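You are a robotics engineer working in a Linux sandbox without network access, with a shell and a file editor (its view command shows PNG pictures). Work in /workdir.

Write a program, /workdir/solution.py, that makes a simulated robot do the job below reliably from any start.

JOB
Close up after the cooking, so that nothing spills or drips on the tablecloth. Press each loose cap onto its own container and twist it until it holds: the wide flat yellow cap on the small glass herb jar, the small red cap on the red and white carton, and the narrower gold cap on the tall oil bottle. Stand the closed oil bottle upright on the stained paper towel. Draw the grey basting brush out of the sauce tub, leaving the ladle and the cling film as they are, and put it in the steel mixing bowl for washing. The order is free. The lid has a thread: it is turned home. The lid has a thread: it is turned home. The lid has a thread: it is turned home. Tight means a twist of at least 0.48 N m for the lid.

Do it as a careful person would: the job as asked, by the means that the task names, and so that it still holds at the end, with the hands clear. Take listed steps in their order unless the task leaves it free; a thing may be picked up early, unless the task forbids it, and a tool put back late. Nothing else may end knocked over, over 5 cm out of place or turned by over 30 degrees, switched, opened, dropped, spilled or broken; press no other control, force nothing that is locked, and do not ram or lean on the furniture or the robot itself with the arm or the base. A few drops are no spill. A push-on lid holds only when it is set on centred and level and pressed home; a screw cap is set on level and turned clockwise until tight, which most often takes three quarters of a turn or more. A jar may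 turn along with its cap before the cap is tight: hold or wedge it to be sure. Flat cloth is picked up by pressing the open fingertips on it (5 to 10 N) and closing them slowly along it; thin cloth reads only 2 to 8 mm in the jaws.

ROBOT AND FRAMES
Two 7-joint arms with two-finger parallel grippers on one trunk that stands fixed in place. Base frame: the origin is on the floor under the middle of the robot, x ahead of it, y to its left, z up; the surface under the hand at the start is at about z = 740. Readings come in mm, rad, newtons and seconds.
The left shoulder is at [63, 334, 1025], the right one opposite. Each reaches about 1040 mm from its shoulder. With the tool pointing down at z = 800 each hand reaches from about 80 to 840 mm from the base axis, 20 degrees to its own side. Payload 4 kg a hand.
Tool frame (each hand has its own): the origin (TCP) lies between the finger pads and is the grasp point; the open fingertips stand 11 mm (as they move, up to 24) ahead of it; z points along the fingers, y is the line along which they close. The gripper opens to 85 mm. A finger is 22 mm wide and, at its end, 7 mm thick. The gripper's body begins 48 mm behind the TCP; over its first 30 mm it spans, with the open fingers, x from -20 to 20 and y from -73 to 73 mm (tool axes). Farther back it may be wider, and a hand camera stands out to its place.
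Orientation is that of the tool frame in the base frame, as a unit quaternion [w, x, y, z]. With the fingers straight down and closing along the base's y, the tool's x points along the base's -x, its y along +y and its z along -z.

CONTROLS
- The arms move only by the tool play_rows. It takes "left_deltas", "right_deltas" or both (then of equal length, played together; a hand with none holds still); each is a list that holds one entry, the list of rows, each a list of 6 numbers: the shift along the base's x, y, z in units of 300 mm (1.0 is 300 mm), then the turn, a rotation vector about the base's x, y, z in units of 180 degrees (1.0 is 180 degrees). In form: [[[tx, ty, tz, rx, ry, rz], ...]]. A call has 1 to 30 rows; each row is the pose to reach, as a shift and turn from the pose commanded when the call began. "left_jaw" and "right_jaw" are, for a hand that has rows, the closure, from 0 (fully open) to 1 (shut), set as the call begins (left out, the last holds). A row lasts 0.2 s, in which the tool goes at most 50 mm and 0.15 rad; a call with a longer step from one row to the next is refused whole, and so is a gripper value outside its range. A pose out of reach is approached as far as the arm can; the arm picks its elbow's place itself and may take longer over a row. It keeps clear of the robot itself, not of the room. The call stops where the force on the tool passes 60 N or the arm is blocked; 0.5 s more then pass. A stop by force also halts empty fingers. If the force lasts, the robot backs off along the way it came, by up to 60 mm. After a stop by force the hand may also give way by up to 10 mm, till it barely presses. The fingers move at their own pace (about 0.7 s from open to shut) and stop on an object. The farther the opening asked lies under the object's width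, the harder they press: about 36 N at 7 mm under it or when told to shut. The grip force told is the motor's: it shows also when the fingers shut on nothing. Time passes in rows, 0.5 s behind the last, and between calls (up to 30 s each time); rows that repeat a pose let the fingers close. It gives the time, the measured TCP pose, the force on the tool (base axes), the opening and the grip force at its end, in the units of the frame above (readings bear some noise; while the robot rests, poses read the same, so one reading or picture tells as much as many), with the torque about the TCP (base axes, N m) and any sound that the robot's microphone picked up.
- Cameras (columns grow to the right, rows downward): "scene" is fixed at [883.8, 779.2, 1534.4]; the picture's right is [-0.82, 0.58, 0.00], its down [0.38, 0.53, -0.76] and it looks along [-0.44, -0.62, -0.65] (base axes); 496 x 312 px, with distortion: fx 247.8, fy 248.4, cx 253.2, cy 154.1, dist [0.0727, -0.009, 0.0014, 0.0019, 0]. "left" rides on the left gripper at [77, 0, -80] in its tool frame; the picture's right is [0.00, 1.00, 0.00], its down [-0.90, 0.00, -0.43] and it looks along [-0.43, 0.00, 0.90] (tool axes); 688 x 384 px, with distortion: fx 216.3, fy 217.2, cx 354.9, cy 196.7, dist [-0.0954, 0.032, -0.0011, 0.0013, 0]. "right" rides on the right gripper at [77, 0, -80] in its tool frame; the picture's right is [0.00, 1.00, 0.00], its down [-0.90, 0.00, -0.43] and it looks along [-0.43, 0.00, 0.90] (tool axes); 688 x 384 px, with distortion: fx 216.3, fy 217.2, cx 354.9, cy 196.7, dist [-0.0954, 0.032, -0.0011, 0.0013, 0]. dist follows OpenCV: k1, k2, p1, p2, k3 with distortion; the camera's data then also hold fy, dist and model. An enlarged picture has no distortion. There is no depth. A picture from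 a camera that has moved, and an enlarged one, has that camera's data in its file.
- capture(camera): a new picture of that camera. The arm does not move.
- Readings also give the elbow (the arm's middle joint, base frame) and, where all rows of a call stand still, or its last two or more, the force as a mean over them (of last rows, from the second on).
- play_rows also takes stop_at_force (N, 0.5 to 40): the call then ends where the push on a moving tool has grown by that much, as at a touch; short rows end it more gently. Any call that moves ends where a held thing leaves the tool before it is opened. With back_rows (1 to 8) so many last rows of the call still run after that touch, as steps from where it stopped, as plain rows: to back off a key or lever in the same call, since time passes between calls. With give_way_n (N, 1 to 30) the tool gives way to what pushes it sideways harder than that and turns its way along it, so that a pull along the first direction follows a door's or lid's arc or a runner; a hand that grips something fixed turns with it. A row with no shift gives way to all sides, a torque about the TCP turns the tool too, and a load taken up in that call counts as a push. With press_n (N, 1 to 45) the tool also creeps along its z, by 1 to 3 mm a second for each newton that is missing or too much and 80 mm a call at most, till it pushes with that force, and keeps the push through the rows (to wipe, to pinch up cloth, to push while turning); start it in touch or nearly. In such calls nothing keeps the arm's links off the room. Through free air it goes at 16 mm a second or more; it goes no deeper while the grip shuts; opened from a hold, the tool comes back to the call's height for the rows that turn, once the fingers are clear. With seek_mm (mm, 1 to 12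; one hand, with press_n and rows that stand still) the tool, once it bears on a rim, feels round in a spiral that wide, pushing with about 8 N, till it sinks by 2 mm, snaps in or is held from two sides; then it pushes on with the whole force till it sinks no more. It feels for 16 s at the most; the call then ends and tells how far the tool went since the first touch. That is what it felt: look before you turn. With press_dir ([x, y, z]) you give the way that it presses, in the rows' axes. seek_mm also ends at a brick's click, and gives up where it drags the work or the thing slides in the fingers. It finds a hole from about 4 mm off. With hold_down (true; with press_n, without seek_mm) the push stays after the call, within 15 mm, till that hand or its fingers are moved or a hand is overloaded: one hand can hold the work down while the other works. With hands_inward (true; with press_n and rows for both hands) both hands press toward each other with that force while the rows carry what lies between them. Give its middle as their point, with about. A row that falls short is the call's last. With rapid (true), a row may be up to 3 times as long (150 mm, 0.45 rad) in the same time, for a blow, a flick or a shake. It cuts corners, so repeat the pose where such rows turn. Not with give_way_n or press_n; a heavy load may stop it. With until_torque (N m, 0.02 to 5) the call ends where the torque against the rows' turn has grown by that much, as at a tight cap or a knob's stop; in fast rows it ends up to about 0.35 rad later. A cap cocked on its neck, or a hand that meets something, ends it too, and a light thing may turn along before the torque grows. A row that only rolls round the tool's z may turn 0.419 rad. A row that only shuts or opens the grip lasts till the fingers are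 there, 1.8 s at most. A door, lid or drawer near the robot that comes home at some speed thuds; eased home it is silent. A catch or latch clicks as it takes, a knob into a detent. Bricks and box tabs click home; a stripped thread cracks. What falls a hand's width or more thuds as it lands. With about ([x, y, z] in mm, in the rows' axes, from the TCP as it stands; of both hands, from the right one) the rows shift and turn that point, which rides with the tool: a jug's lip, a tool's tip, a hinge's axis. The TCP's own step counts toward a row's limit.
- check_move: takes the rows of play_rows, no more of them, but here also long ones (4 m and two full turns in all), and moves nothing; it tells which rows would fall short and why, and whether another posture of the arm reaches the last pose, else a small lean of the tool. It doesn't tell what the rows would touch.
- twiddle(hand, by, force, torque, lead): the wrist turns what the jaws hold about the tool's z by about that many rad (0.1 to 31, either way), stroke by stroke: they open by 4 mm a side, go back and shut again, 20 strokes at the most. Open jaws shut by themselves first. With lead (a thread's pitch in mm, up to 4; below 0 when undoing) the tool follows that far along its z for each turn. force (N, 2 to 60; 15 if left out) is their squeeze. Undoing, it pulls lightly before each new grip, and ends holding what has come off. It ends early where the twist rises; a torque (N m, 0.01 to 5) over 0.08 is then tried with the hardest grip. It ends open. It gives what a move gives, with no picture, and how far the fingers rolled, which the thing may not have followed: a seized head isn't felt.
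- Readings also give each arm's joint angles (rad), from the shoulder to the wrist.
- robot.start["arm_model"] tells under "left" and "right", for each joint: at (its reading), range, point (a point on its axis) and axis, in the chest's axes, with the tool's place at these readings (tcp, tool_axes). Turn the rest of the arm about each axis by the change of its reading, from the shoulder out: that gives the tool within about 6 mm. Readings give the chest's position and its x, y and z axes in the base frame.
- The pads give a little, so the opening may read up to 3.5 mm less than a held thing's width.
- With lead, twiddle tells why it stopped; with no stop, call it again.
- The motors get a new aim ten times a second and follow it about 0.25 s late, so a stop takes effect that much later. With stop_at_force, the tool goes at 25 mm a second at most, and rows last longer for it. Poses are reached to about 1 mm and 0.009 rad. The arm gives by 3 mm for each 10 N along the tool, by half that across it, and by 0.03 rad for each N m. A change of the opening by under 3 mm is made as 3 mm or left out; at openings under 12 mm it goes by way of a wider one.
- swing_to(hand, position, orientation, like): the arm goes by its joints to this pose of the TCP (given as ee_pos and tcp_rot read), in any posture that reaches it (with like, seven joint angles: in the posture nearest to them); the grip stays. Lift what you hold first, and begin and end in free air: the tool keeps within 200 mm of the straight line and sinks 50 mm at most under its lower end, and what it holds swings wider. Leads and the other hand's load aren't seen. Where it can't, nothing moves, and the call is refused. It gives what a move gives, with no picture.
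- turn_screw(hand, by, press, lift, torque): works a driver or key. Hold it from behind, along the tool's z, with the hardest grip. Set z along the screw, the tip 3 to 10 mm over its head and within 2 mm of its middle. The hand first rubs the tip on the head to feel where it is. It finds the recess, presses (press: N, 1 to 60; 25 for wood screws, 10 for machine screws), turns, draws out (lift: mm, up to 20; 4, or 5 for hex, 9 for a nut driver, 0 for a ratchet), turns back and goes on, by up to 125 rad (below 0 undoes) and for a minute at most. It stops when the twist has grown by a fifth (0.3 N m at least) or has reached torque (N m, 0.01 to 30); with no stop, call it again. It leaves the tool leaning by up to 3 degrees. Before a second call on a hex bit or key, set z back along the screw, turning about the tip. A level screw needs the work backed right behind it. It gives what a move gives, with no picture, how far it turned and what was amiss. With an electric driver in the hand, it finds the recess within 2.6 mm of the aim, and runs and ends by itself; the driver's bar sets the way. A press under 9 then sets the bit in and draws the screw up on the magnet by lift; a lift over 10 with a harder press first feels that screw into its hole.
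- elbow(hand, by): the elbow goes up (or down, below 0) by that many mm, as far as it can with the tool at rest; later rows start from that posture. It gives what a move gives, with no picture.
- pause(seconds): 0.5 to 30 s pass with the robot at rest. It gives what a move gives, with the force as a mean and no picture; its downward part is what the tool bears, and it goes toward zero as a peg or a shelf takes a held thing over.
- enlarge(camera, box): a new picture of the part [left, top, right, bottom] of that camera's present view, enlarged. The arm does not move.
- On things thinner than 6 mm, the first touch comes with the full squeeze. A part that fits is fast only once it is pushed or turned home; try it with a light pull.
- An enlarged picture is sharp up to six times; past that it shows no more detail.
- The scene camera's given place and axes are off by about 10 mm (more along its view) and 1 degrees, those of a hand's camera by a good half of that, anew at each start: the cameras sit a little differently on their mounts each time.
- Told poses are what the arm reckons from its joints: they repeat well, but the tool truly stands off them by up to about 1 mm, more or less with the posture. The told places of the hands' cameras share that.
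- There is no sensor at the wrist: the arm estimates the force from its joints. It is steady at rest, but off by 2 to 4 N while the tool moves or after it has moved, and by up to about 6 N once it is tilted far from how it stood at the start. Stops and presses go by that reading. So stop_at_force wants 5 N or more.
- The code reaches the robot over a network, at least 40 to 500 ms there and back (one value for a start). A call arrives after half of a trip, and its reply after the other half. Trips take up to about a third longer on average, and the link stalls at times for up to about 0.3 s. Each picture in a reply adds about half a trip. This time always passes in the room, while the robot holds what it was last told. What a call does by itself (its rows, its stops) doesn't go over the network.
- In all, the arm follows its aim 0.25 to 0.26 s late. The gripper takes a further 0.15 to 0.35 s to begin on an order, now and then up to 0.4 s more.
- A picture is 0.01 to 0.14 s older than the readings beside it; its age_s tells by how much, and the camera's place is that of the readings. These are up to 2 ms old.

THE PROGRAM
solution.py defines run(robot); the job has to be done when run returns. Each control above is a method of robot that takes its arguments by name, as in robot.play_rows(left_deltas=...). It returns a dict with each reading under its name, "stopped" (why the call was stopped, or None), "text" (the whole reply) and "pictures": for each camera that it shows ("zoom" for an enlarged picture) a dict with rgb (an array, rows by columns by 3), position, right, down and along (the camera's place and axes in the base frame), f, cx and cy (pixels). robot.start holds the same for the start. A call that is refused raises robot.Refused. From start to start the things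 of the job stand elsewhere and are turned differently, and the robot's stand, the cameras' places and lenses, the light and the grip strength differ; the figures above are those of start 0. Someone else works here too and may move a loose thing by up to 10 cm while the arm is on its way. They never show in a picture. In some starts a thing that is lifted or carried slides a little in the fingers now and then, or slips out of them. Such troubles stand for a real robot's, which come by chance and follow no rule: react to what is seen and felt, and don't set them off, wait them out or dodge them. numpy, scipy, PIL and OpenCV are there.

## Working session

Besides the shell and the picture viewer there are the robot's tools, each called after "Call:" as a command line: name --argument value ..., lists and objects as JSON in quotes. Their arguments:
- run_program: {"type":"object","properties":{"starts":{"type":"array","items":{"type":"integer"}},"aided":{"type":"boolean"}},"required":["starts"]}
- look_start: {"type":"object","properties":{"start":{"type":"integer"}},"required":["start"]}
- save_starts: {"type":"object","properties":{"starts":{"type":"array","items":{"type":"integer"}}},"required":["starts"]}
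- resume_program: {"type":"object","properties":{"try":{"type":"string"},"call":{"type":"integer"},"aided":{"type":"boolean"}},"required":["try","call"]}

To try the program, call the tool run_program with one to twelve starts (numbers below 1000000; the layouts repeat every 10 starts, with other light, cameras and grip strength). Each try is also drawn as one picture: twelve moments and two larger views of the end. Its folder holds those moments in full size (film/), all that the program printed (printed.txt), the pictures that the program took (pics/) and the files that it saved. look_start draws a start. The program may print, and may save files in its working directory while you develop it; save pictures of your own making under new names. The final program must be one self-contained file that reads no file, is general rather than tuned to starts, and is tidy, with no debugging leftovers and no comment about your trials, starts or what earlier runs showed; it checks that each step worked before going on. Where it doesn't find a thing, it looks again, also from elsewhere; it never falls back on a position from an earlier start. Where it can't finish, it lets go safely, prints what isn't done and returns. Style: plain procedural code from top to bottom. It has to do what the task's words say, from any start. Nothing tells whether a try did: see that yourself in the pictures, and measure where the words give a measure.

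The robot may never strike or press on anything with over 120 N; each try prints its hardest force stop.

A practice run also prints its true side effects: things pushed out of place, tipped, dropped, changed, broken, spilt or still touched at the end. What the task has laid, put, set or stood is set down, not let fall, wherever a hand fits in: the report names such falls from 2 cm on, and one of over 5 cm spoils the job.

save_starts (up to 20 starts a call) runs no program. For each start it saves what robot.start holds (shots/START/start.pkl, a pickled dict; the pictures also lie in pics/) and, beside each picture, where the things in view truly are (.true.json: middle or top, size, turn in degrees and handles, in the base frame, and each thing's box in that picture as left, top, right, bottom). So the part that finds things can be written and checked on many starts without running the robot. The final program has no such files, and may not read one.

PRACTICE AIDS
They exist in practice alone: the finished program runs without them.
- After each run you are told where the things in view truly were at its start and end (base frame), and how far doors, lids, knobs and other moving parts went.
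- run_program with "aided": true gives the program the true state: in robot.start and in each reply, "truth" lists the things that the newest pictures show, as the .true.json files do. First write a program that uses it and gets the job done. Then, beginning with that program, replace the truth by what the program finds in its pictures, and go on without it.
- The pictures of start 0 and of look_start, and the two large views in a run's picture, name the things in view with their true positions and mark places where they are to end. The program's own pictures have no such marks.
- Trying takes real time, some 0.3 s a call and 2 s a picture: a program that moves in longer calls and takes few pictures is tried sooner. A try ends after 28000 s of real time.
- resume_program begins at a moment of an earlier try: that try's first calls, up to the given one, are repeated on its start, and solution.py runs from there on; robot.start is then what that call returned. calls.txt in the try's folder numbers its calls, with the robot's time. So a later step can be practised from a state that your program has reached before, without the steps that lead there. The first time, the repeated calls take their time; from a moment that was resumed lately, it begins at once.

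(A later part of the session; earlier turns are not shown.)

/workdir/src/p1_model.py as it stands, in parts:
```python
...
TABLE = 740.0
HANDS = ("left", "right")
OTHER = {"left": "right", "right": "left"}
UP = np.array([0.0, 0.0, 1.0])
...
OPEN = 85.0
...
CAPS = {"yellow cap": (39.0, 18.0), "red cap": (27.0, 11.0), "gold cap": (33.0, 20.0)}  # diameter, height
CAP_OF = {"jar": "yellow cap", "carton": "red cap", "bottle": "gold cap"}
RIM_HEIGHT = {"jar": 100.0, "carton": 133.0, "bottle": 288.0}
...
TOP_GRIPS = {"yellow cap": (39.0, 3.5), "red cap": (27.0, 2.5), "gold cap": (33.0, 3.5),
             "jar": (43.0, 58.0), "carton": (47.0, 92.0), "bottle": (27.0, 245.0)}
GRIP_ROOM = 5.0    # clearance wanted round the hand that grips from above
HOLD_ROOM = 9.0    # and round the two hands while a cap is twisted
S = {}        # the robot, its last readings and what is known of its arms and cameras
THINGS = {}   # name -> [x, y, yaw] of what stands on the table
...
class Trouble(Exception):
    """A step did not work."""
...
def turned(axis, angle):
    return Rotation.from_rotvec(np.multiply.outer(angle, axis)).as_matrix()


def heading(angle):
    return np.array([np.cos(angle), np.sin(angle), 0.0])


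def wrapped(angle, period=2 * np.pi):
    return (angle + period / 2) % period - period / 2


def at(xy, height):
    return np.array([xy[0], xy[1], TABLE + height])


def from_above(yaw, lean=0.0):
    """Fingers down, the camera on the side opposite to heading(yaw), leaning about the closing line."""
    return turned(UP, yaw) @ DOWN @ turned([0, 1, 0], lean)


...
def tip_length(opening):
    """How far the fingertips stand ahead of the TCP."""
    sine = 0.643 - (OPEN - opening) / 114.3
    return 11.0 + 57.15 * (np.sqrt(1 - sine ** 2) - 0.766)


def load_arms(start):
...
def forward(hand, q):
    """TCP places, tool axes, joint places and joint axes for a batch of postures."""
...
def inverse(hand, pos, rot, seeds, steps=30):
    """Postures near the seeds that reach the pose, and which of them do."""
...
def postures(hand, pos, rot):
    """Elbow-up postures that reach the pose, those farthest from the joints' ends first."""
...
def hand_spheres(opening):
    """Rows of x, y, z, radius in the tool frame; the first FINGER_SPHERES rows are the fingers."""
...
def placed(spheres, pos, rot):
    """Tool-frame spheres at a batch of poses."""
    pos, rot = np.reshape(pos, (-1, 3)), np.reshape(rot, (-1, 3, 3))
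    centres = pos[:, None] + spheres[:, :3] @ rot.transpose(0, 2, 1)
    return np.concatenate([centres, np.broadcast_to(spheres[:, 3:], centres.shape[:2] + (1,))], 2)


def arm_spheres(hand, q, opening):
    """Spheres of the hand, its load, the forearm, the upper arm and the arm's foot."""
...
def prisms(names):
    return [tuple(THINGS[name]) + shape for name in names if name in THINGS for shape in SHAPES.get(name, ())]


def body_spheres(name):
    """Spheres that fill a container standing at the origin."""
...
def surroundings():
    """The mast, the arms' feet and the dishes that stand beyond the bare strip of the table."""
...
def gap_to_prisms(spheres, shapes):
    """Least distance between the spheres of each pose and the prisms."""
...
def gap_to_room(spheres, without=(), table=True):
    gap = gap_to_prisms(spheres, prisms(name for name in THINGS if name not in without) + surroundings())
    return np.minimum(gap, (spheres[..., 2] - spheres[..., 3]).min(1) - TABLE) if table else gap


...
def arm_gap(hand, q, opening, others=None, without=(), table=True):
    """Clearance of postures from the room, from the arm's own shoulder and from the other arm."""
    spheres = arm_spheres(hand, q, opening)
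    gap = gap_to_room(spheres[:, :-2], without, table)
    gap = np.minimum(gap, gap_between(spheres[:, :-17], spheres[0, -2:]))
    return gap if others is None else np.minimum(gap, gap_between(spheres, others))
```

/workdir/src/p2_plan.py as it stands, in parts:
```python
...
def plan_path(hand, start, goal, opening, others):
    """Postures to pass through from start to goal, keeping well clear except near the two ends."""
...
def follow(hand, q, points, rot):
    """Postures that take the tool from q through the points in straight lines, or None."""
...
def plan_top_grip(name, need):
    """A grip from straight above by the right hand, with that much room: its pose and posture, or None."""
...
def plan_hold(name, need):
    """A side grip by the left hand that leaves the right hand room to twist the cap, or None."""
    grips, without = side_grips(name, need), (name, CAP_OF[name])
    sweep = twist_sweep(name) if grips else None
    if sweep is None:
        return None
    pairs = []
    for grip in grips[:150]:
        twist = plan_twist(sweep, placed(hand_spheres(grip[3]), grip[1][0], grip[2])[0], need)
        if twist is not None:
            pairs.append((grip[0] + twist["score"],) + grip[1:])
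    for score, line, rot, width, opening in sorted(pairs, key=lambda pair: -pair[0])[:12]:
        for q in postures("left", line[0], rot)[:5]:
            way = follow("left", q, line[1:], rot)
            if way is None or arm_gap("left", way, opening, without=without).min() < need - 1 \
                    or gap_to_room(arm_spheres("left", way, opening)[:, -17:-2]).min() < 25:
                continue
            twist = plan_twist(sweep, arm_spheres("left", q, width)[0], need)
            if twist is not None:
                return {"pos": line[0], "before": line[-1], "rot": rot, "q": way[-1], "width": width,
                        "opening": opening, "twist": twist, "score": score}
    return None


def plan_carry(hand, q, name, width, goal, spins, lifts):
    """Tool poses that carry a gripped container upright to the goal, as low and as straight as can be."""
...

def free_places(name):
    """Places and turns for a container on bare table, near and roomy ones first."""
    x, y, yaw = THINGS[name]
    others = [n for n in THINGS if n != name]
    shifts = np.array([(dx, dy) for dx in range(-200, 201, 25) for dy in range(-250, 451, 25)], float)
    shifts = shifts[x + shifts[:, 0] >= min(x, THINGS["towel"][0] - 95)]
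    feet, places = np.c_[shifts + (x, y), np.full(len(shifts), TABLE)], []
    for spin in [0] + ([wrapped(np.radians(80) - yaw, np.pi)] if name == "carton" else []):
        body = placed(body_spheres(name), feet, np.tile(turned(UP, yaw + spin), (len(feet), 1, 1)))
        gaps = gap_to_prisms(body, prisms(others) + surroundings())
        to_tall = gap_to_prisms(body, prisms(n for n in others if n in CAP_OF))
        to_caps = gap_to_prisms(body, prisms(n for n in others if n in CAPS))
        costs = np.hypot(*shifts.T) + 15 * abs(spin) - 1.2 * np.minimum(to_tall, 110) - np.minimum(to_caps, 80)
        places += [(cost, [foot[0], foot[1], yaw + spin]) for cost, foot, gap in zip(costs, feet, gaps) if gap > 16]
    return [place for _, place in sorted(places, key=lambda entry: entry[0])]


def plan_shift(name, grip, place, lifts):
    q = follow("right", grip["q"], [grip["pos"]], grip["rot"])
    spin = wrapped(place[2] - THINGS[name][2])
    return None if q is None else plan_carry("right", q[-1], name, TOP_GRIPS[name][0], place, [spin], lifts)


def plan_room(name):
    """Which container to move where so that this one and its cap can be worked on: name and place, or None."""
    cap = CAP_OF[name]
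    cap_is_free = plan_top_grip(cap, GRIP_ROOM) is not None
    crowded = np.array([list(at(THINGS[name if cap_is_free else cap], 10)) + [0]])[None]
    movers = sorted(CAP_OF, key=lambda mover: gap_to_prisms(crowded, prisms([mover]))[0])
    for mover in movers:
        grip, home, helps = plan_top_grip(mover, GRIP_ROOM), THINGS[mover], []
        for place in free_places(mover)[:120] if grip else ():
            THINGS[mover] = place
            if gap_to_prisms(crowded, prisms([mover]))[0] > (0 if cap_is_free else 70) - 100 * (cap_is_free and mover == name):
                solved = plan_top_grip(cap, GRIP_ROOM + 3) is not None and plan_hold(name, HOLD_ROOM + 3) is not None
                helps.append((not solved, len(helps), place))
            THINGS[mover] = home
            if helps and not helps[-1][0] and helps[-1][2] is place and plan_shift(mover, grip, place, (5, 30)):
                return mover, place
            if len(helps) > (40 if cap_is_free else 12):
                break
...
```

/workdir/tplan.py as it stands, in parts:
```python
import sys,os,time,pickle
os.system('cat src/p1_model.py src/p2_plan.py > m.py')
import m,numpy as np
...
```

```bash
cd /workdir/src; python3 - <<'E'
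s=open('p2_plan.py').read()
s=s.replace('''    for score, line, rot, width, opening in sorted(pairs, key=lambda pair: -pair[0])[:12]:
        for q in''','''    tried = []
    for score, line, rot, width, opening in sorted(pairs, key=lambda pair: -pair[0]):
        if len(tried) > 14 or sum(rot.tobytes() == key for key in tried) > 1:
            continue
        tried.append(rot.tobytes())
        for q in''')
s=s[:s.index('def free_places')]
s+='''def free_places(name):
    """Places and turns for a container on bare table, near and roomy ones first."""
    x, y, yaw = THINGS[name]
    others = [n for n in THINGS if n != name]
    shifts = np.array([(dx, dy) for dx in range(-200, 201, 20) for dy in range(-240, 461, 20)], float)
    shifts = shifts[x + shifts[:, 0] >= min(x, THINGS["towel"][0] - 100)]
    feet, places = np.c_[shifts + (x, y), np.full(len(shifts), TABLE)], []
    for spin in [0] + ([wrapped(np.radians(80) - yaw, np.pi)] if name == "carton" else []):
        body = placed(body_spheres(name), feet, np.tile(turned(UP, yaw + spin), (len(feet), 1, 1)))
        gaps = gap_to_prisms(body, prisms(others) + surroundings())
        costs = np.hypot(*shifts.T) + 15 * abs(spin)
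        for other in others:
            if other in CAP_OF or other in CAPS:
                costs += 1.2 * np.maximum((110 if other in CAP_OF else 85) - gap_to_prisms(body, prisms([other])), 0)
        kept = []
        for k in np.argsort(costs):
            if gaps[k] > 16 and all(np.hypot(*(shifts[k] - shifts[j])) > 15 + len(kept) * 1.5 for j in kept):
                kept.append(k)
        places += [(costs[k], [feet[k, 0], feet[k, 1], yaw + spin]) for k in kept if np.any(shifts[k]) or abs(spin) > 0.2]
    return sorted(places)


def plan_shift(name, grip, place, lifts):
    q = follow("right", grip["q"], [grip["pos"]], grip["rot"])
    spin = wrapped(place[2] - THINGS[name][2])
    return None if q is None else plan_carry("right", q[-1], name, TOP_GRIPS[name][0], place, [spin], lifts)


def plan_room(name):
    """Which container to move where so that this one and its cap can be worked on: name and place, or None."""
    cap = CAP_OF[name]
    cap_is_free = plan_top_grip(cap, GRIP_ROOM) is not None
    spot = np.array([[list(at(THINGS[name if cap_is_free else cap], 10)) + [0]]])
    near = {mover: gap_to_prisms(spot, prisms([mover]))[0] for mover in CAP_OF}
    grips = {mover: plan_top_grip(mover, GRIP_ROOM) for mover in CAP_OF if near[mover] < 250}
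    moves = sorted((cost + 0.5 * max(near[mover], 0), mover, place) for mover in grips if grips[mover]
                   for cost, place in free_places(mover))
    partial = []
    for cost, mover, place in moves[:70]:
        home, THINGS[mover] = THINGS[mover], place
        frees_cap = plan_top_grip(cap, GRIP_ROOM + 2) is not None
        solves = frees_cap and plan_hold(name, HOLD_ROOM + 2) is not None
        gain = min(gap_to_prisms(spot, prisms([mover]))[0], 120) - near[mover]
        THINGS[mover] = home
        if solves and plan_shift(mover, grips[mover], place, (5, 30)):
            return mover, place
        if solves or (gain > 30 and not (cap_is_free and mover == name)):
            partial.append((cost - 300 * frees_cap - 3 * gain, mover, place))
    for lifts in ((5, 30), (150,)):
        for _, mover, place in sorted(partial)[:8]:
            if plan_shift(mover, grips[mover], place, lifts):
                return mover, place
    return None
'''
open('p2_plan.py','w').write(s)
E
cat > p3_move.py <<'E'


# ---------------------------------------------------------------- moving

def act(control, **arguments):
    S["now"] = getattr(S["robot"], control)(**arguments)
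    return S["now"]


def pose(hand):
    w, x, y, z = S["now"][hand + "_tcp_rot"]
    return np.array(S["now"][hand + "_ee_pos"], float), Rotation.from_quat([x, y, z, w]).as_matrix()


def joints(hand):
    return np.array(S["now"][hand + "_joint angles"], float)


def width(hand):
    return S["now"][hand + "_width"]


def other_arm(hand):
    return arm_spheres(OTHER[hand], joints(OTHER[hand]), width(OTHER[hand]))[0]


def play(hand, rows, **options):
    return act("play_rows", **{hand + "_deltas": [np.asarray(rows, float).tolist()]}, **options)


def set_jaws(hand, opening):
    """Drive the fingers to that opening; 0 grips with full force."""
    play(hand, np.zeros((1, 6)), **{hand + "_jaw": float(np.clip(1 - opening / OPEN, 0, 1))})
    return width(hand)


def travel(hand, points, rots, pace=30.0, **options):
    """Take the tool through the poses in straight lines, at pace mm a row; returns why it stopped, or None."""
    pos, rot = pose(hand)
    stations = []
    for point, goal in zip(points, rots):
        turn = Rotation.from_matrix(goal @ rot.T).as_rotvec()
        count = int(max(np.linalg.norm(point - pos) / pace, np.linalg.norm(turn) / min(0.13, pace / 200))) + 1
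        stations += [(pos + f * (point - pos), Rotation.from_rotvec(f * turn).as_matrix() @ rot)
                     for f in np.arange(1, count + 1) / count]
        pos, rot = point, goal
    pos, rot = pose(hand)
    for first in range(0, len(stations), 30):
        part = stations[first:first + 30]
        reply = play(hand, [np.r_[(p - pos) / 300, Rotation.from_matrix(r @ rot.T).as_rotvec() / np.pi]
                            for p, r in part], **options)
        pos, rot = part[-1]
        if reply["stopped"]:
            return reply["stopped"]
        if np.linalg.norm(pose(hand)[0] - pos) > 12:
            return "the arm fell short"
    return None


def move(hand, pos, rot=None, pace=30.0, **options):
    """A straight move that must not meet anything."""
    stopped = travel(hand, [np.asarray(pos, float)], [pose(hand)[1] if rot is None else rot], pace, **options)
    if stopped:
        raise Trouble(f"{hand} hand: {stopped}")


def settle(hand, pos, rot):
    """Take out what is left of the way to a pose."""
    for _ in range(3):
        now, tool = pose(hand)
        if np.linalg.norm(now - pos) < 0.45 and Rotation.from_matrix(rot @ tool.T).magnitude() < 0.004:
            break
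        move(hand, pos, rot)


def hop(hand, pos, rot, q, splits=2):
    """One swing by the joints, in halves if the arm refuses it whole."""
    x, y, z, w = Rotation.from_matrix(rot).as_quat().tolist()
    try:
        reply = act("swing_to", hand=hand, position=np.asarray(pos, float).tolist(), orientation=[w, x, y, z],
                    like=q.tolist())
    except S["robot"].Refused as refusal:
        if not splits:
            raise Trouble(f"{hand} hand: {refusal}")
        half = (joints(hand) + q) / 2
        hop(hand, *(part[0] for part in forward(hand, half)[:2]), half, splits - 1)
        return hop(hand, pos, rot, q, splits - 1)
    if reply["stopped"]:
        raise Trouble(f"{hand} hand: {reply['stopped']}")


def free_posture(hand, pos, rot, need=15.0):
    """A posture for that pose that is clear of everything, preferably near the present one, or None."""
    found = postures(hand, pos, rot)[:8]
    if len(found):
        gaps = arm_gap(hand, found, width(hand), other_arm(hand))
        costs = np.arange(len(found)) * 0.15 + np.abs(found - joints(hand)).max(1) - np.minimum(gaps, 40) / 40
        for k in np.argsort(costs):
            if gaps[k] > need:
                return found[k]
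    return None


def go(hand, pos, rot, q=None):
    """Bring a hand to a pose through free air, round the other arm and all that stands on the table."""
    q = free_posture(hand, pos, rot) if q is None else q
    path = None if q is None else plan_path(hand, joints(hand), q, width(hand), other_arm(hand))
    if path is None:
        raise Trouble(f"the {hand} hand has no free way to {np.round(pos)}")
    stops, last = [], joints(hand)
    for corner in path:
        tcps = forward(hand, np.linspace(last, corner, 9))[0]
        bulge = np.linalg.norm(tcps - np.linspace(tcps[0], tcps[-1], 9), axis=1).max()
        stops += list(np.linspace(last, corner, int(np.sqrt(bulge / 30)) + 2)[1:])
        last = corner
    for stop in stops[:-1]:
        hop(hand, *(part[0] for part in forward(hand, stop)[:2]), stop)
    hop(hand, pos, rot, q)


def park(hand):
    go(hand, np.array([400.0, 370.0 if hand == "left" else -420.0, 1160.0]), from_above(np.pi))
E
cat > p4_truth.py <<'E'


# truth stubs
TR = {}
def truth():
    for t in S["now"].get("truth", []):
        n = {"spice jar": "jar", "passata carton": "carton", "olive oil bottle": "bottle", "stained paper towel": "towel",
             "steel mixing bowl": "bowl", "basting brush": "brush"}.get(t["name"])
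        if t["name"] == "lid":
            n = min(CAPS, key=lambda c: abs(CAPS[c][0] - t["size"][0]))
        if n: TR[n] = t
    return TR
def tpos(n):
    t = truth()[n]
    return [t["centre"][0], t["centre"][1], np.radians(t.get("yaw") or 0)]
def save(p, tag):
    import pickle
    S["n"] = S.get("n", 0) + 1
    pickle.dump({"pic": p, "truth": dict(truth()), "pose": {h: pose(h) for h in HANDS}}, open(f"d{S['n']:03d}_{tag.replace(' ', '')}.pkl", "wb"))
def log(tag, h="right"):
    r = S["now"]; R = pose(h)[1]
    ex = [l for l in r['text'].split('\n') if not l.startswith(('left_', 'right_', 'time_s', 'chest', 'left joints', 'right joints', 'stopped'))]
    print(tag, h[0], r['time_s'], r[h + '_ee_pos'], 'yaw %.2f' % np.arctan2(-R[1, 0], -R[0, 0]), 'F', r[h + '_wrist_force'], 'Tz', r['right_torque'][2], r['left_torque'][2],
          'w', r[h + '_width'], r[h + '_grip_force'], 'q7', r[h + '_joint angles'][6], (r['stopped'] or '')[:90], ex)

def project(picture, points):
    d = np.asarray(points, float) - picture["position"]
    depth = np.maximum(d @ picture["along"], 1.0)
    x, y = d @ picture["right"] / depth, d @ picture["down"] / depth
    if picture.get("dist") is not None:
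        k1, k2, p1, p2, _ = picture["dist"]
        r2 = np.minimum(x * x + y * y, 4.0)
        gain = 1 + k1 * r2 + k2 * r2 * r2
        x, y = x * gain + 2 * p1 * x * y + p2 * (r2 + 2 * x * x), y * gain + p1 * (r2 + 2 * y * y) + 2 * p2 * x * y
    return np.stack([picture["cx"] + picture["f"] * x, picture["cy"] + picture.get("fy", picture["f"]) * y], -1)

def capture(hand, tag):
    p = act("capture", camera=hand)["pictures"][hand]; save(p, tag); return p

def enlarge(hand, point, span, tag):
    pos, rot = pose(hand)
    lens = dict(S["lens"][hand], position=pos + rot @ [77, 0, -80], right=rot @ [0, 1, 0], down=rot @ [-.903, 0, -.429], along=rot @ [-.429, 0, .903])
    u, v = project(lens, point)
    half = max(span / 2 * lens["f"] / ((point - lens["position"]) @ lens["along"]), 32)
    box = [int(np.clip(a, 0, b)) for a, b in zip((u - half * 1.3, v - half, u + half * 1.3, v + half), (688, 384) * 2)]
    p = act("enlarge", camera=hand, box=box)["pictures"]["zoom"]; save(p, tag); return p

def hover(hand, point, heights, yaws=None):
    here = np.arctan2(-pose(hand)[1][1, 0], -pose(hand)[1][0, 0])
    for height in heights:
        for yaw in (here + np.array([0, .5, -.5, 1, -1, 1.6, -1.6, 2.3, -2.3, 3.14]) if yaws is None else yaws):
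            rot = from_above(yaw)
            pos = point + UP * height - rot @ [77, 0, -80]
            if gap_to_room(placed(hand_spheres(width(hand)), pos, rot))[0] > 25:
                q = free_posture(hand, pos, rot, 25)
                if q is not None and abs(q[6]) < 2.6:
                    return go(hand, pos, rot, q)
    raise Trouble("no place to look from")

def locate(name):
    height = CAPS[name][1] if name in CAPS else RIM_HEIGHT[name]
    hover("right", at(THINGS[name], height), (240, 300, 400) if name != "bottle" else (190, 240))
    enlarge("right", at(THINGS[name], height), 110, name)
    THINGS[name] = tpos(name)

def survey():
    park("left")
    for y in (-480, -260, -40):
        go("right", np.array([410., y, 1150]), from_above(np.pi)); capture("right", "survey")
    capture("left", "surveyl")
    truth()
    dx, dy = np.array(tpos("towel")[:2]) - (358, 238)
    for n, y in zip(CAPS, (20, -80, -200)):
        TR.setdefault(n, {"centre": [330 + dx, y + dy, 0]})
    for n in list(CAPS) + list(CAP_OF) + ["towel", "bowl"]:
        THINGS[n] = tpos(n)
E
cat > p5_steps.py <<'E'


# ---------------------------------------------------------------- steps

def grip_from_above(name):
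    """The right hand grips a cap or a container; returns the plan that it followed."""
    grip = plan_top_grip(name, GRIP_ROOM - 2)
    if grip is None:
        raise Trouble(f"no room to grip the {name}")
    set_jaws("right", grip["opening"])
    go("right", grip["before"], grip["rot"], grip["q"])
    move("right", grip["pos"] + 35 * UP, grip["rot"])
    settle("right", grip["pos"] + 35 * UP, grip["rot"])
    move("right", grip["pos"], grip["rot"], stop_at_force=12)
    settle("right", grip["pos"], grip["rot"])
    got = set_jaws("right", 0 if name != "carton" else 42)
    log("grip " + name)
    if abs(got - TOP_GRIPS[name][0]) > 4.5:
        raise Trouble(f"the {name} is not in the fingers")
    return grip


def carry(hand, name, route, goal):
    """Lift a gripped container, carry it along the route and stand it down."""
    move(hand, route["tcps"][0], route["tools"][0], pace=15)
    log("lifted " + name, hand)
    stopped = travel(hand, route["tcps"][1:], route["tools"][1:], pace=20)
    log("carried " + name, hand)
    if stopped:
        raise Trouble(f"carrying the {name}: {stopped}")
    if route["lift"] > 20:
        move(hand, route["tcps"][-1] - (route["lift"] - 15) * UP, route["tools"][-1], pace=15)
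    travel(hand, [route["tcps"][-1] - (route["lift"] + 4) * UP], [route["tools"][-1]], pace=2, stop_at_force=8)
    log("stood " + name, hand)
    THINGS[name] = [goal[0], goal[1], THINGS[name][2] + route["spin"]]


def shift(name, place):
    """Move a container along the table with the right hand."""
    locate(name)
    grip = grip_from_above(name)
    spin = wrapped(place[2] - THINGS[name][2], np.pi if name == "carton" else 1e-9)
    route = plan_carry("right", joints("right"), name, TOP_GRIPS[name][0], place, [spin], (5, 30, 150))
    if route is not None:
        carry("right", name, route, place)
    set_jaws("right", grip["opening"])
    move("right", pose("right")[0] + 120 * UP)
    locate(name)


def hold(name, plan):
    set_jaws("left", plan["opening"])
    go("left", plan["before"], plan["rot"], plan["q"])
    move("left", plan["pos"], plan["rot"], stop_at_force=15)
    log("around " + name, "left")
    got = set_jaws("left", plan["width"] - 5 if name == "carton" else 0)
    log("hold " + name, "left")
    if abs(got - plan["width"]) > 4.5:
        raise Trouble(f"the left hand is not on the {name}")


def roll(angle, pace, **options):
    """Turn the right hand clockwise about the upright."""
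    count = int(abs(angle) / pace) + 1
    return play("right", [[0, 0, 0, 0, 0, -angle * (k + 1) / count / np.pi] for k in range(count)], **options)


def tool_yaw():
    rot = pose("right")[1]
    return np.arctan2(-rot[1, 0], -rot[0, 0])


def screw_on(name, twist):
    cap = CAP_OF[name]
    diameter, tips = TOP_GRIPS[cap]
    rot = from_above(twist["yaw"])
    on_rim = at(THINGS[name], RIM_HEIGHT[name] + tips + tip_length(diameter)) + np.r_[S.get("off", (0, 0)), 0]
    q = inverse("right", on_rim + 60 * UP, rot, twist["q"])[0][0]
    go("right", on_rim + 60 * UP, rot, q)
    move("right", on_rim + 5 * UP, rot, pace=20)
    settle("right", on_rim + 5 * UP, rot)
    log("over")
    enlarge("left", at(THINGS[name], RIM_HEIGHT[name]), 80, "side " + name)
    enlarge("right", on_rim - 10 * UP, 70, "inhand " + name)
    travel("right", [on_rim - 16 * UP], [rot], pace=2, stop_at_force=8)
    log("touch %.1f" % (on_rim[2] - pose("right")[0][2]))
    play("right", np.zeros((6, 6)), press_n=10)
    log("press %.1f" % (on_rim[2] - pose("right")[0][2]))
    if on_rim[2] - pose("right")[0][2] < 3:
        play("right", np.zeros((2, 6)), press_n=10, seek_mm=5)
        log("seek %.1f" % (on_rim[2] - pose("right")[0][2]))
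    print(truth().get(cap), truth().get(name))
    total = 0
    for stroke in range(10):
        before = tool_yaw()
        reply = roll(twist["stroke"], 0.1, until_torque=0.35)
        total += wrapped(before - tool_yaw())
        log("stroke %.2f %.1f" % (total, on_rim[2] - pose("right")[0][2]))
        if reply["stopped"]:
            break
        set_jaws("right", diameter + 10)
        roll(-twist["stroke"], 0.3)
        set_jaws("right", 0)
    for k in range(10):
        roll(0.035, 0.02)
        log("tighten")
    print(truth().get(cap), truth().get(name))
    enlarge("left", at(THINGS[name], RIM_HEIGHT[name]), 80, "closed " + name)
    set_jaws("right", diameter + 12)
    move("right", pose("right")[0] + 80 * UP)


def close(name, plan):
    cap = CAP_OF[name]
    locate(cap)
    grip = grip_from_above(cap)
    enlarge("right", at(THINGS[cap], CAPS[cap][1]), 70, "gripped " + cap)
    del THINGS[cap]
    S["right"]["load"] = np.array([[0, 0, 15.0, 21]])
    move("right", grip["before"], grip["rot"])
    log("lifted " + cap)
    locate(name)
    plan = plan_hold(name, HOLD_ROOM - 2)
    z = plan["rot"][:, 2]
    print(f"hold {name} az{np.degrees(np.arctan2(z[1], z[0])):.0f} dip{np.degrees(np.arcsin(-z[2])):.0f} {'up' if plan['rot'][2, 0] > 0 else 'dn'} z{plan['pos'][2] - 740:.0f} w{plan['width']:.0f} st{plan['twist']['stroke']:.1f} yaw {plan['twist']['yaw']:.2f}")
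    hover("right", at(THINGS[name], RIM_HEIGHT[name]), (240,) if name != "bottle" else (190,), plan["twist"]["yaw"] - np.array([0, .5, 1, -.5]))
    hold(name, plan)
    locate(name)
    S["right"]["load"] = None
    screw_on(name, plan["twist"])
    if name == "bottle":
        park("right")
        azimuth = np.arctan2(z[1], z[0])
        route = plan_carry("left", joints("left"), name, 62, THINGS["towel"], np.radians([-90, -110, -130]) - azimuth, (8, 32, 150))
        carry("left", name, route, THINGS["towel"])
    set_jaws("left", plan["opening"])
    pos, rot = pose("left")
    move("left", pos + rot @ plan["rot"].T @ (plan["before"] - plan["pos"]))
    park("left")


def move_brush():
    x, y, yaw = tpos("brush")
    axis = heading(yaw)
    neck = np.array([x, y, 840.0]) - 48 * axis
    rot = from_above(yaw)
    set_jaws("left", 44)
    for d in (-45, 30):
        go("left", neck + 140 * UP + d * axis + heading(yaw + np.pi / 2) * d, rot); capture("left", "brush"); enlarge("left", neck, 200, "brushz")
    pos = neck + (tip_length(23) - 4) * UP
    move("left", pos + 40 * UP, rot)
    move("left", pos, rot, stop_at_force=6)
    set_jaws("left", 0); log("brush", "left")
    move("left", pos + 130 * UP, rot, pace=15)
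    enlarge("left", neck + 130 * UP, 200, "brushheld")
    print(truth()["brush"])
    swap = np.array([450.0, 20.0, 1020.0])
    move("left", swap, from_above(-np.pi / 2), pace=25); log("swap", "left")
    print(truth()["brush"])
    handle = swap + [0, -125, -tip_length(23) + 4 - 7]
    rot = from_above(np.pi / 2, 0.55)
    print(rot)
    set_jaws("right", 44)
    pos = handle - rot[:, 2] * (tip_length(10) - 12)
    go("right", pos - 70 * rot[:, 2], rot); capture("right", "swap")
    move("right", pos, rot, stop_at_force=8)
    set_jaws("right", 0); log("handle")
    set_jaws("left", 50)
    move("left", swap + [0, 20, 80]); capture("right", "handed"); capture("left", "handedl")
    print(truth()["brush"])
    park("left")
    bowl = at(THINGS["bowl"], 0)
    slope = 0.56
    along = np.array([0, -np.cos(slope), np.sin(slope)])
    rim = bowl + [0, -111, 110 + 6]
    grip_at = rim + 25 * along
    rot = from_above(np.pi / 2, 0.55 - slope - 0.05)
    pos = grip_at - rot[:, 2] * (tip_length(10) - 12)
    move("right", pos + 150 * UP, rot, pace=25); capture("right", "overbowl")
    print(truth()["brush"])
    move("right", pos + 25 * UP, rot, pace=20)
    travel("right", [pos], [rot], pace=3, stop_at_force=6); log("bowl"); capture("right", "inbowl")
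    print(truth()["brush"])
    set_jaws("right", 40)
    move("right", pos + 100 * UP); capture("right", "released")
    print(truth()["brush"])


def run(robot):
    S.update(robot=robot, now=robot.start, lens={hand: robot.start["pictures"][hand] for hand in HANDS})
    load_arms(robot.start)
    truth()
    for n in CAP_OF: THINGS[n] = tpos(n)
    survey()
    todo = ["jar", "carton", "bottle"]
    while todo:
        for name in todo[:2] if len(todo) > 2 else todo[:1]:
            plan = plan_top_grip(CAP_OF[name], GRIP_ROOM) and plan_hold(name, HOLD_ROOM)
            if plan:
                close(name, plan)
                todo.remove(name)
                break
        else:
            room = plan_room(todo[0])
            print("room", room)
            shift(*room)
    move_brush()
E
cd ..; python3 -c "
import pickle; st=pickle.load(open('shots/0/start.pkl','rb')); print('pictures' in st)"; cat src/p1_model.py src/p2_plan.py src/p3_move.py src/p4_truth.py src/p5_steps.py > solution.py; export OMP_NUM_THREADS=1; python3 tplan.py 0 10
```

```text
True
0: | jar az-105 dip17 up z47 w43 st1.6 | carton az-90 dip29 dn z70 w75 st1.6 | for bottle (False) MOVE bottle [ 80. -60.   0.] | bottle az-83 dip17 up z177 w62 st1.8 carry 8 -27 1s
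1: | jar az-90 dip17 up z47 w43 st1.2 | carton az-44 dip6 up z70 w75 st1.6 | bottle az-51 dip17 up z177 w62 st1.9 carry 8 -79 1s
2: | jar az-105 dip17 up z47 w43 st1.6 | for carton (False) MOVE carton [100. -20.   0.] | carton az-99 dip29 dn z90 w75 st1.2 | bottle az-81 dip17 up z177 w62 st1.8 carry 8 -9 1s
3: | jar az-105 dip17 up z47 w43 st1.6 | for carton (False) MOVE carton [ 40. -20.   0.] | carton az-89 dip29 dn z73 w47 st1.1 | bottle az-114 dip17 up z177 w62 st1.8 carry 8 4 1s
4: | jar az-90 dip17 up z47 w43 st1.2 | for carton (False) MOVE carton [  0. 140.   0.] | carton az-103 dip17 dn z90 w75 st1.9 | for bottle (False) MOVE bottle [  0. -40.   0.] | bottle az-94 dip17 up z177 w62 st1.8 carry 150 4 2s
5: | jar az-105 dip17 up z47 w43 st1.6 | for carton (False) MOVE carton [-40.  140.    0.3] | carton az-100 dip29 dn z73 w47 st1.2 | bottle az-120 dip17 up z177 w62 st1.8 carry 150 10 4s
6: | jar az-90 dip17 up z47 w43 st1.1 | for carton (True) MOVE carton [  0.  220.   -0.4] | carton az-100 dip29 dn z73 w47 st1.1 | for bottle (False) MOVE bottle [  0. -60.   0.] | bottle az-76 dip17 up z177 w62 st1.8 carry 150 -14 18s
7: | jar az-75 dip17 up z47 w43 st1.6 | carton az-68 dip6 up z70 w75 st1.9 | bottle az-84 dip17 up z177 w62 st1.8 carry 8 -6 0s
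8: | jar az-90 dip17 up z47 w43 st1.1 | carton az-90 dip29 dn z70 w75 st0.9 | bottle az-74 dip17 up z177 w62 st1.8 carry 150 -16 2s
9: | for jar (True) MOVE carton [20.   0.   1.4] | jar az-90 dip17 up z47 w43 st1.2 | for carton (True) MOVE carton [  0. -20.  -0.] | carton az-100 dip29 dn z73 w47 st1.1 | bottle az-70 dip17 up z177 w62 st1.8 carry 8 -60 4s
```

Call:
run_program --starts '[7]' --aided true

```text
start 7: the program crashed; ended at 17 s after 5 calls; force stops 0; side effects: none; picture: runs/011_start7/film.png
truly, at the start (base frame, mm): spice jar middle [530.0, -122.0, 790.0], turned 30.0 degrees; passata carton middle [349.0, -287.0, 806.0], turned -158.0 degrees; olive oil bottle middle [526.0, -240.0, 884.0], turned -84.0 degrees; stained paper towel middle [458.0, 238.0, 741.0], its own corners [[333.0, 123.0, 740.0], [583.0, 125.0, 741.0], [582.0, 353.0, 740.0], [330.0, 351.0, 740.0]], 100% lying open; basting brush middle [739.0, 443.0, 837.0], turned -11.0 degrees; steel mixing bowl middle [428.0, -612.0, 795.0], turned 173.0 degrees; lid middle [430.0, 20.0, 749.0], turned 0.0 degrees; lid middle [430.0, -200.0, 750.0], turned 0.0 degrees; lid middle [430.0, -80.0, 745.0], turned 0.0 degrees; clean paper towel middle [478.0, 205.0, 740.0], its own corners [[364.0, 90.0, 740.0], [592.0, 90.0, 740.0], [592.0, 320.0, 740.0], [364.0, 320.0, 740.0]], 100% lying open
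truly, at the end (base frame, mm): spice jar middle [530.0, -122.0, 790.0], turned 30.0 degrees; passata carton middle [349.0, -287.0, 806.0], turned -158.0 degrees; olive oil bottle middle [526.0, -240.0, 884.0], turned -84.0 degrees; stained paper towel middle [458.0, 238.0, 741.0], its own corners [[333.0, 123.0, 740.0], [583.0, 125.0, 741.0], [582.0, 353.0, 740.0], [330.0, 351.0, 740.0]], 100% lying open; basting brush middle [739.0, 443.0, 837.0], turned -11.0 degrees; steel mixing bowl middle [428.0, -612.0, 795.0], turned 173.0 degrees; cling film middle [637.0, 411.0, 817.0], turned -7.0 degrees; bacon rasher middle [430.0, 457.0, 764.0]; bacon rasher middle [418.0, 500.0, 765.0]; bacon rasher middle [500.0, 475.0, 765.0]; cast-iron skillet middle [460.0, 570.0, 783.0], turned 73.0 degrees; bacon rasher middle [447.0, 536.0, 765.0]; round wooden board middle [445.0, 508.0, 748.0], turned 20.0 degrees
Traceback (most recent call last):
  File "solution.py", line 872, in run
    survey()
    ~~~~~~^^
  File "solution.py", line 671, in survey
    go("right", np.array([410., y, 1150]), from_above(np.pi)); capture("right", "survey")
                                                               ~~~~~~~^^^^^^^^^^^^^^^^^^^
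  File "solution.py", line 640, in capture
    p = act("capture", camera=hand)["pictures"][hand]; save(p, tag); return p
                                                       ~~~~^^^^^^^^
  File "solution.py", line 621, in save
    pickle.dump({"pic": p, "truth": dict(truth()), "pose": {h: pose(h) for h in HANDS}}, open(f"d{S['n']:03d}_{tag.replace(' ', '')}.pkl", "wb"))
                                                               ~~~~^^^
  File "solution.py", line 491, in pose
    w, x, y, z = S["now"][hand + "_tcp_rot"]
                 ~~~~~~~~^^^^^^^^^^^^^^^^^^^
KeyError: 'left_tcp_rot'
```

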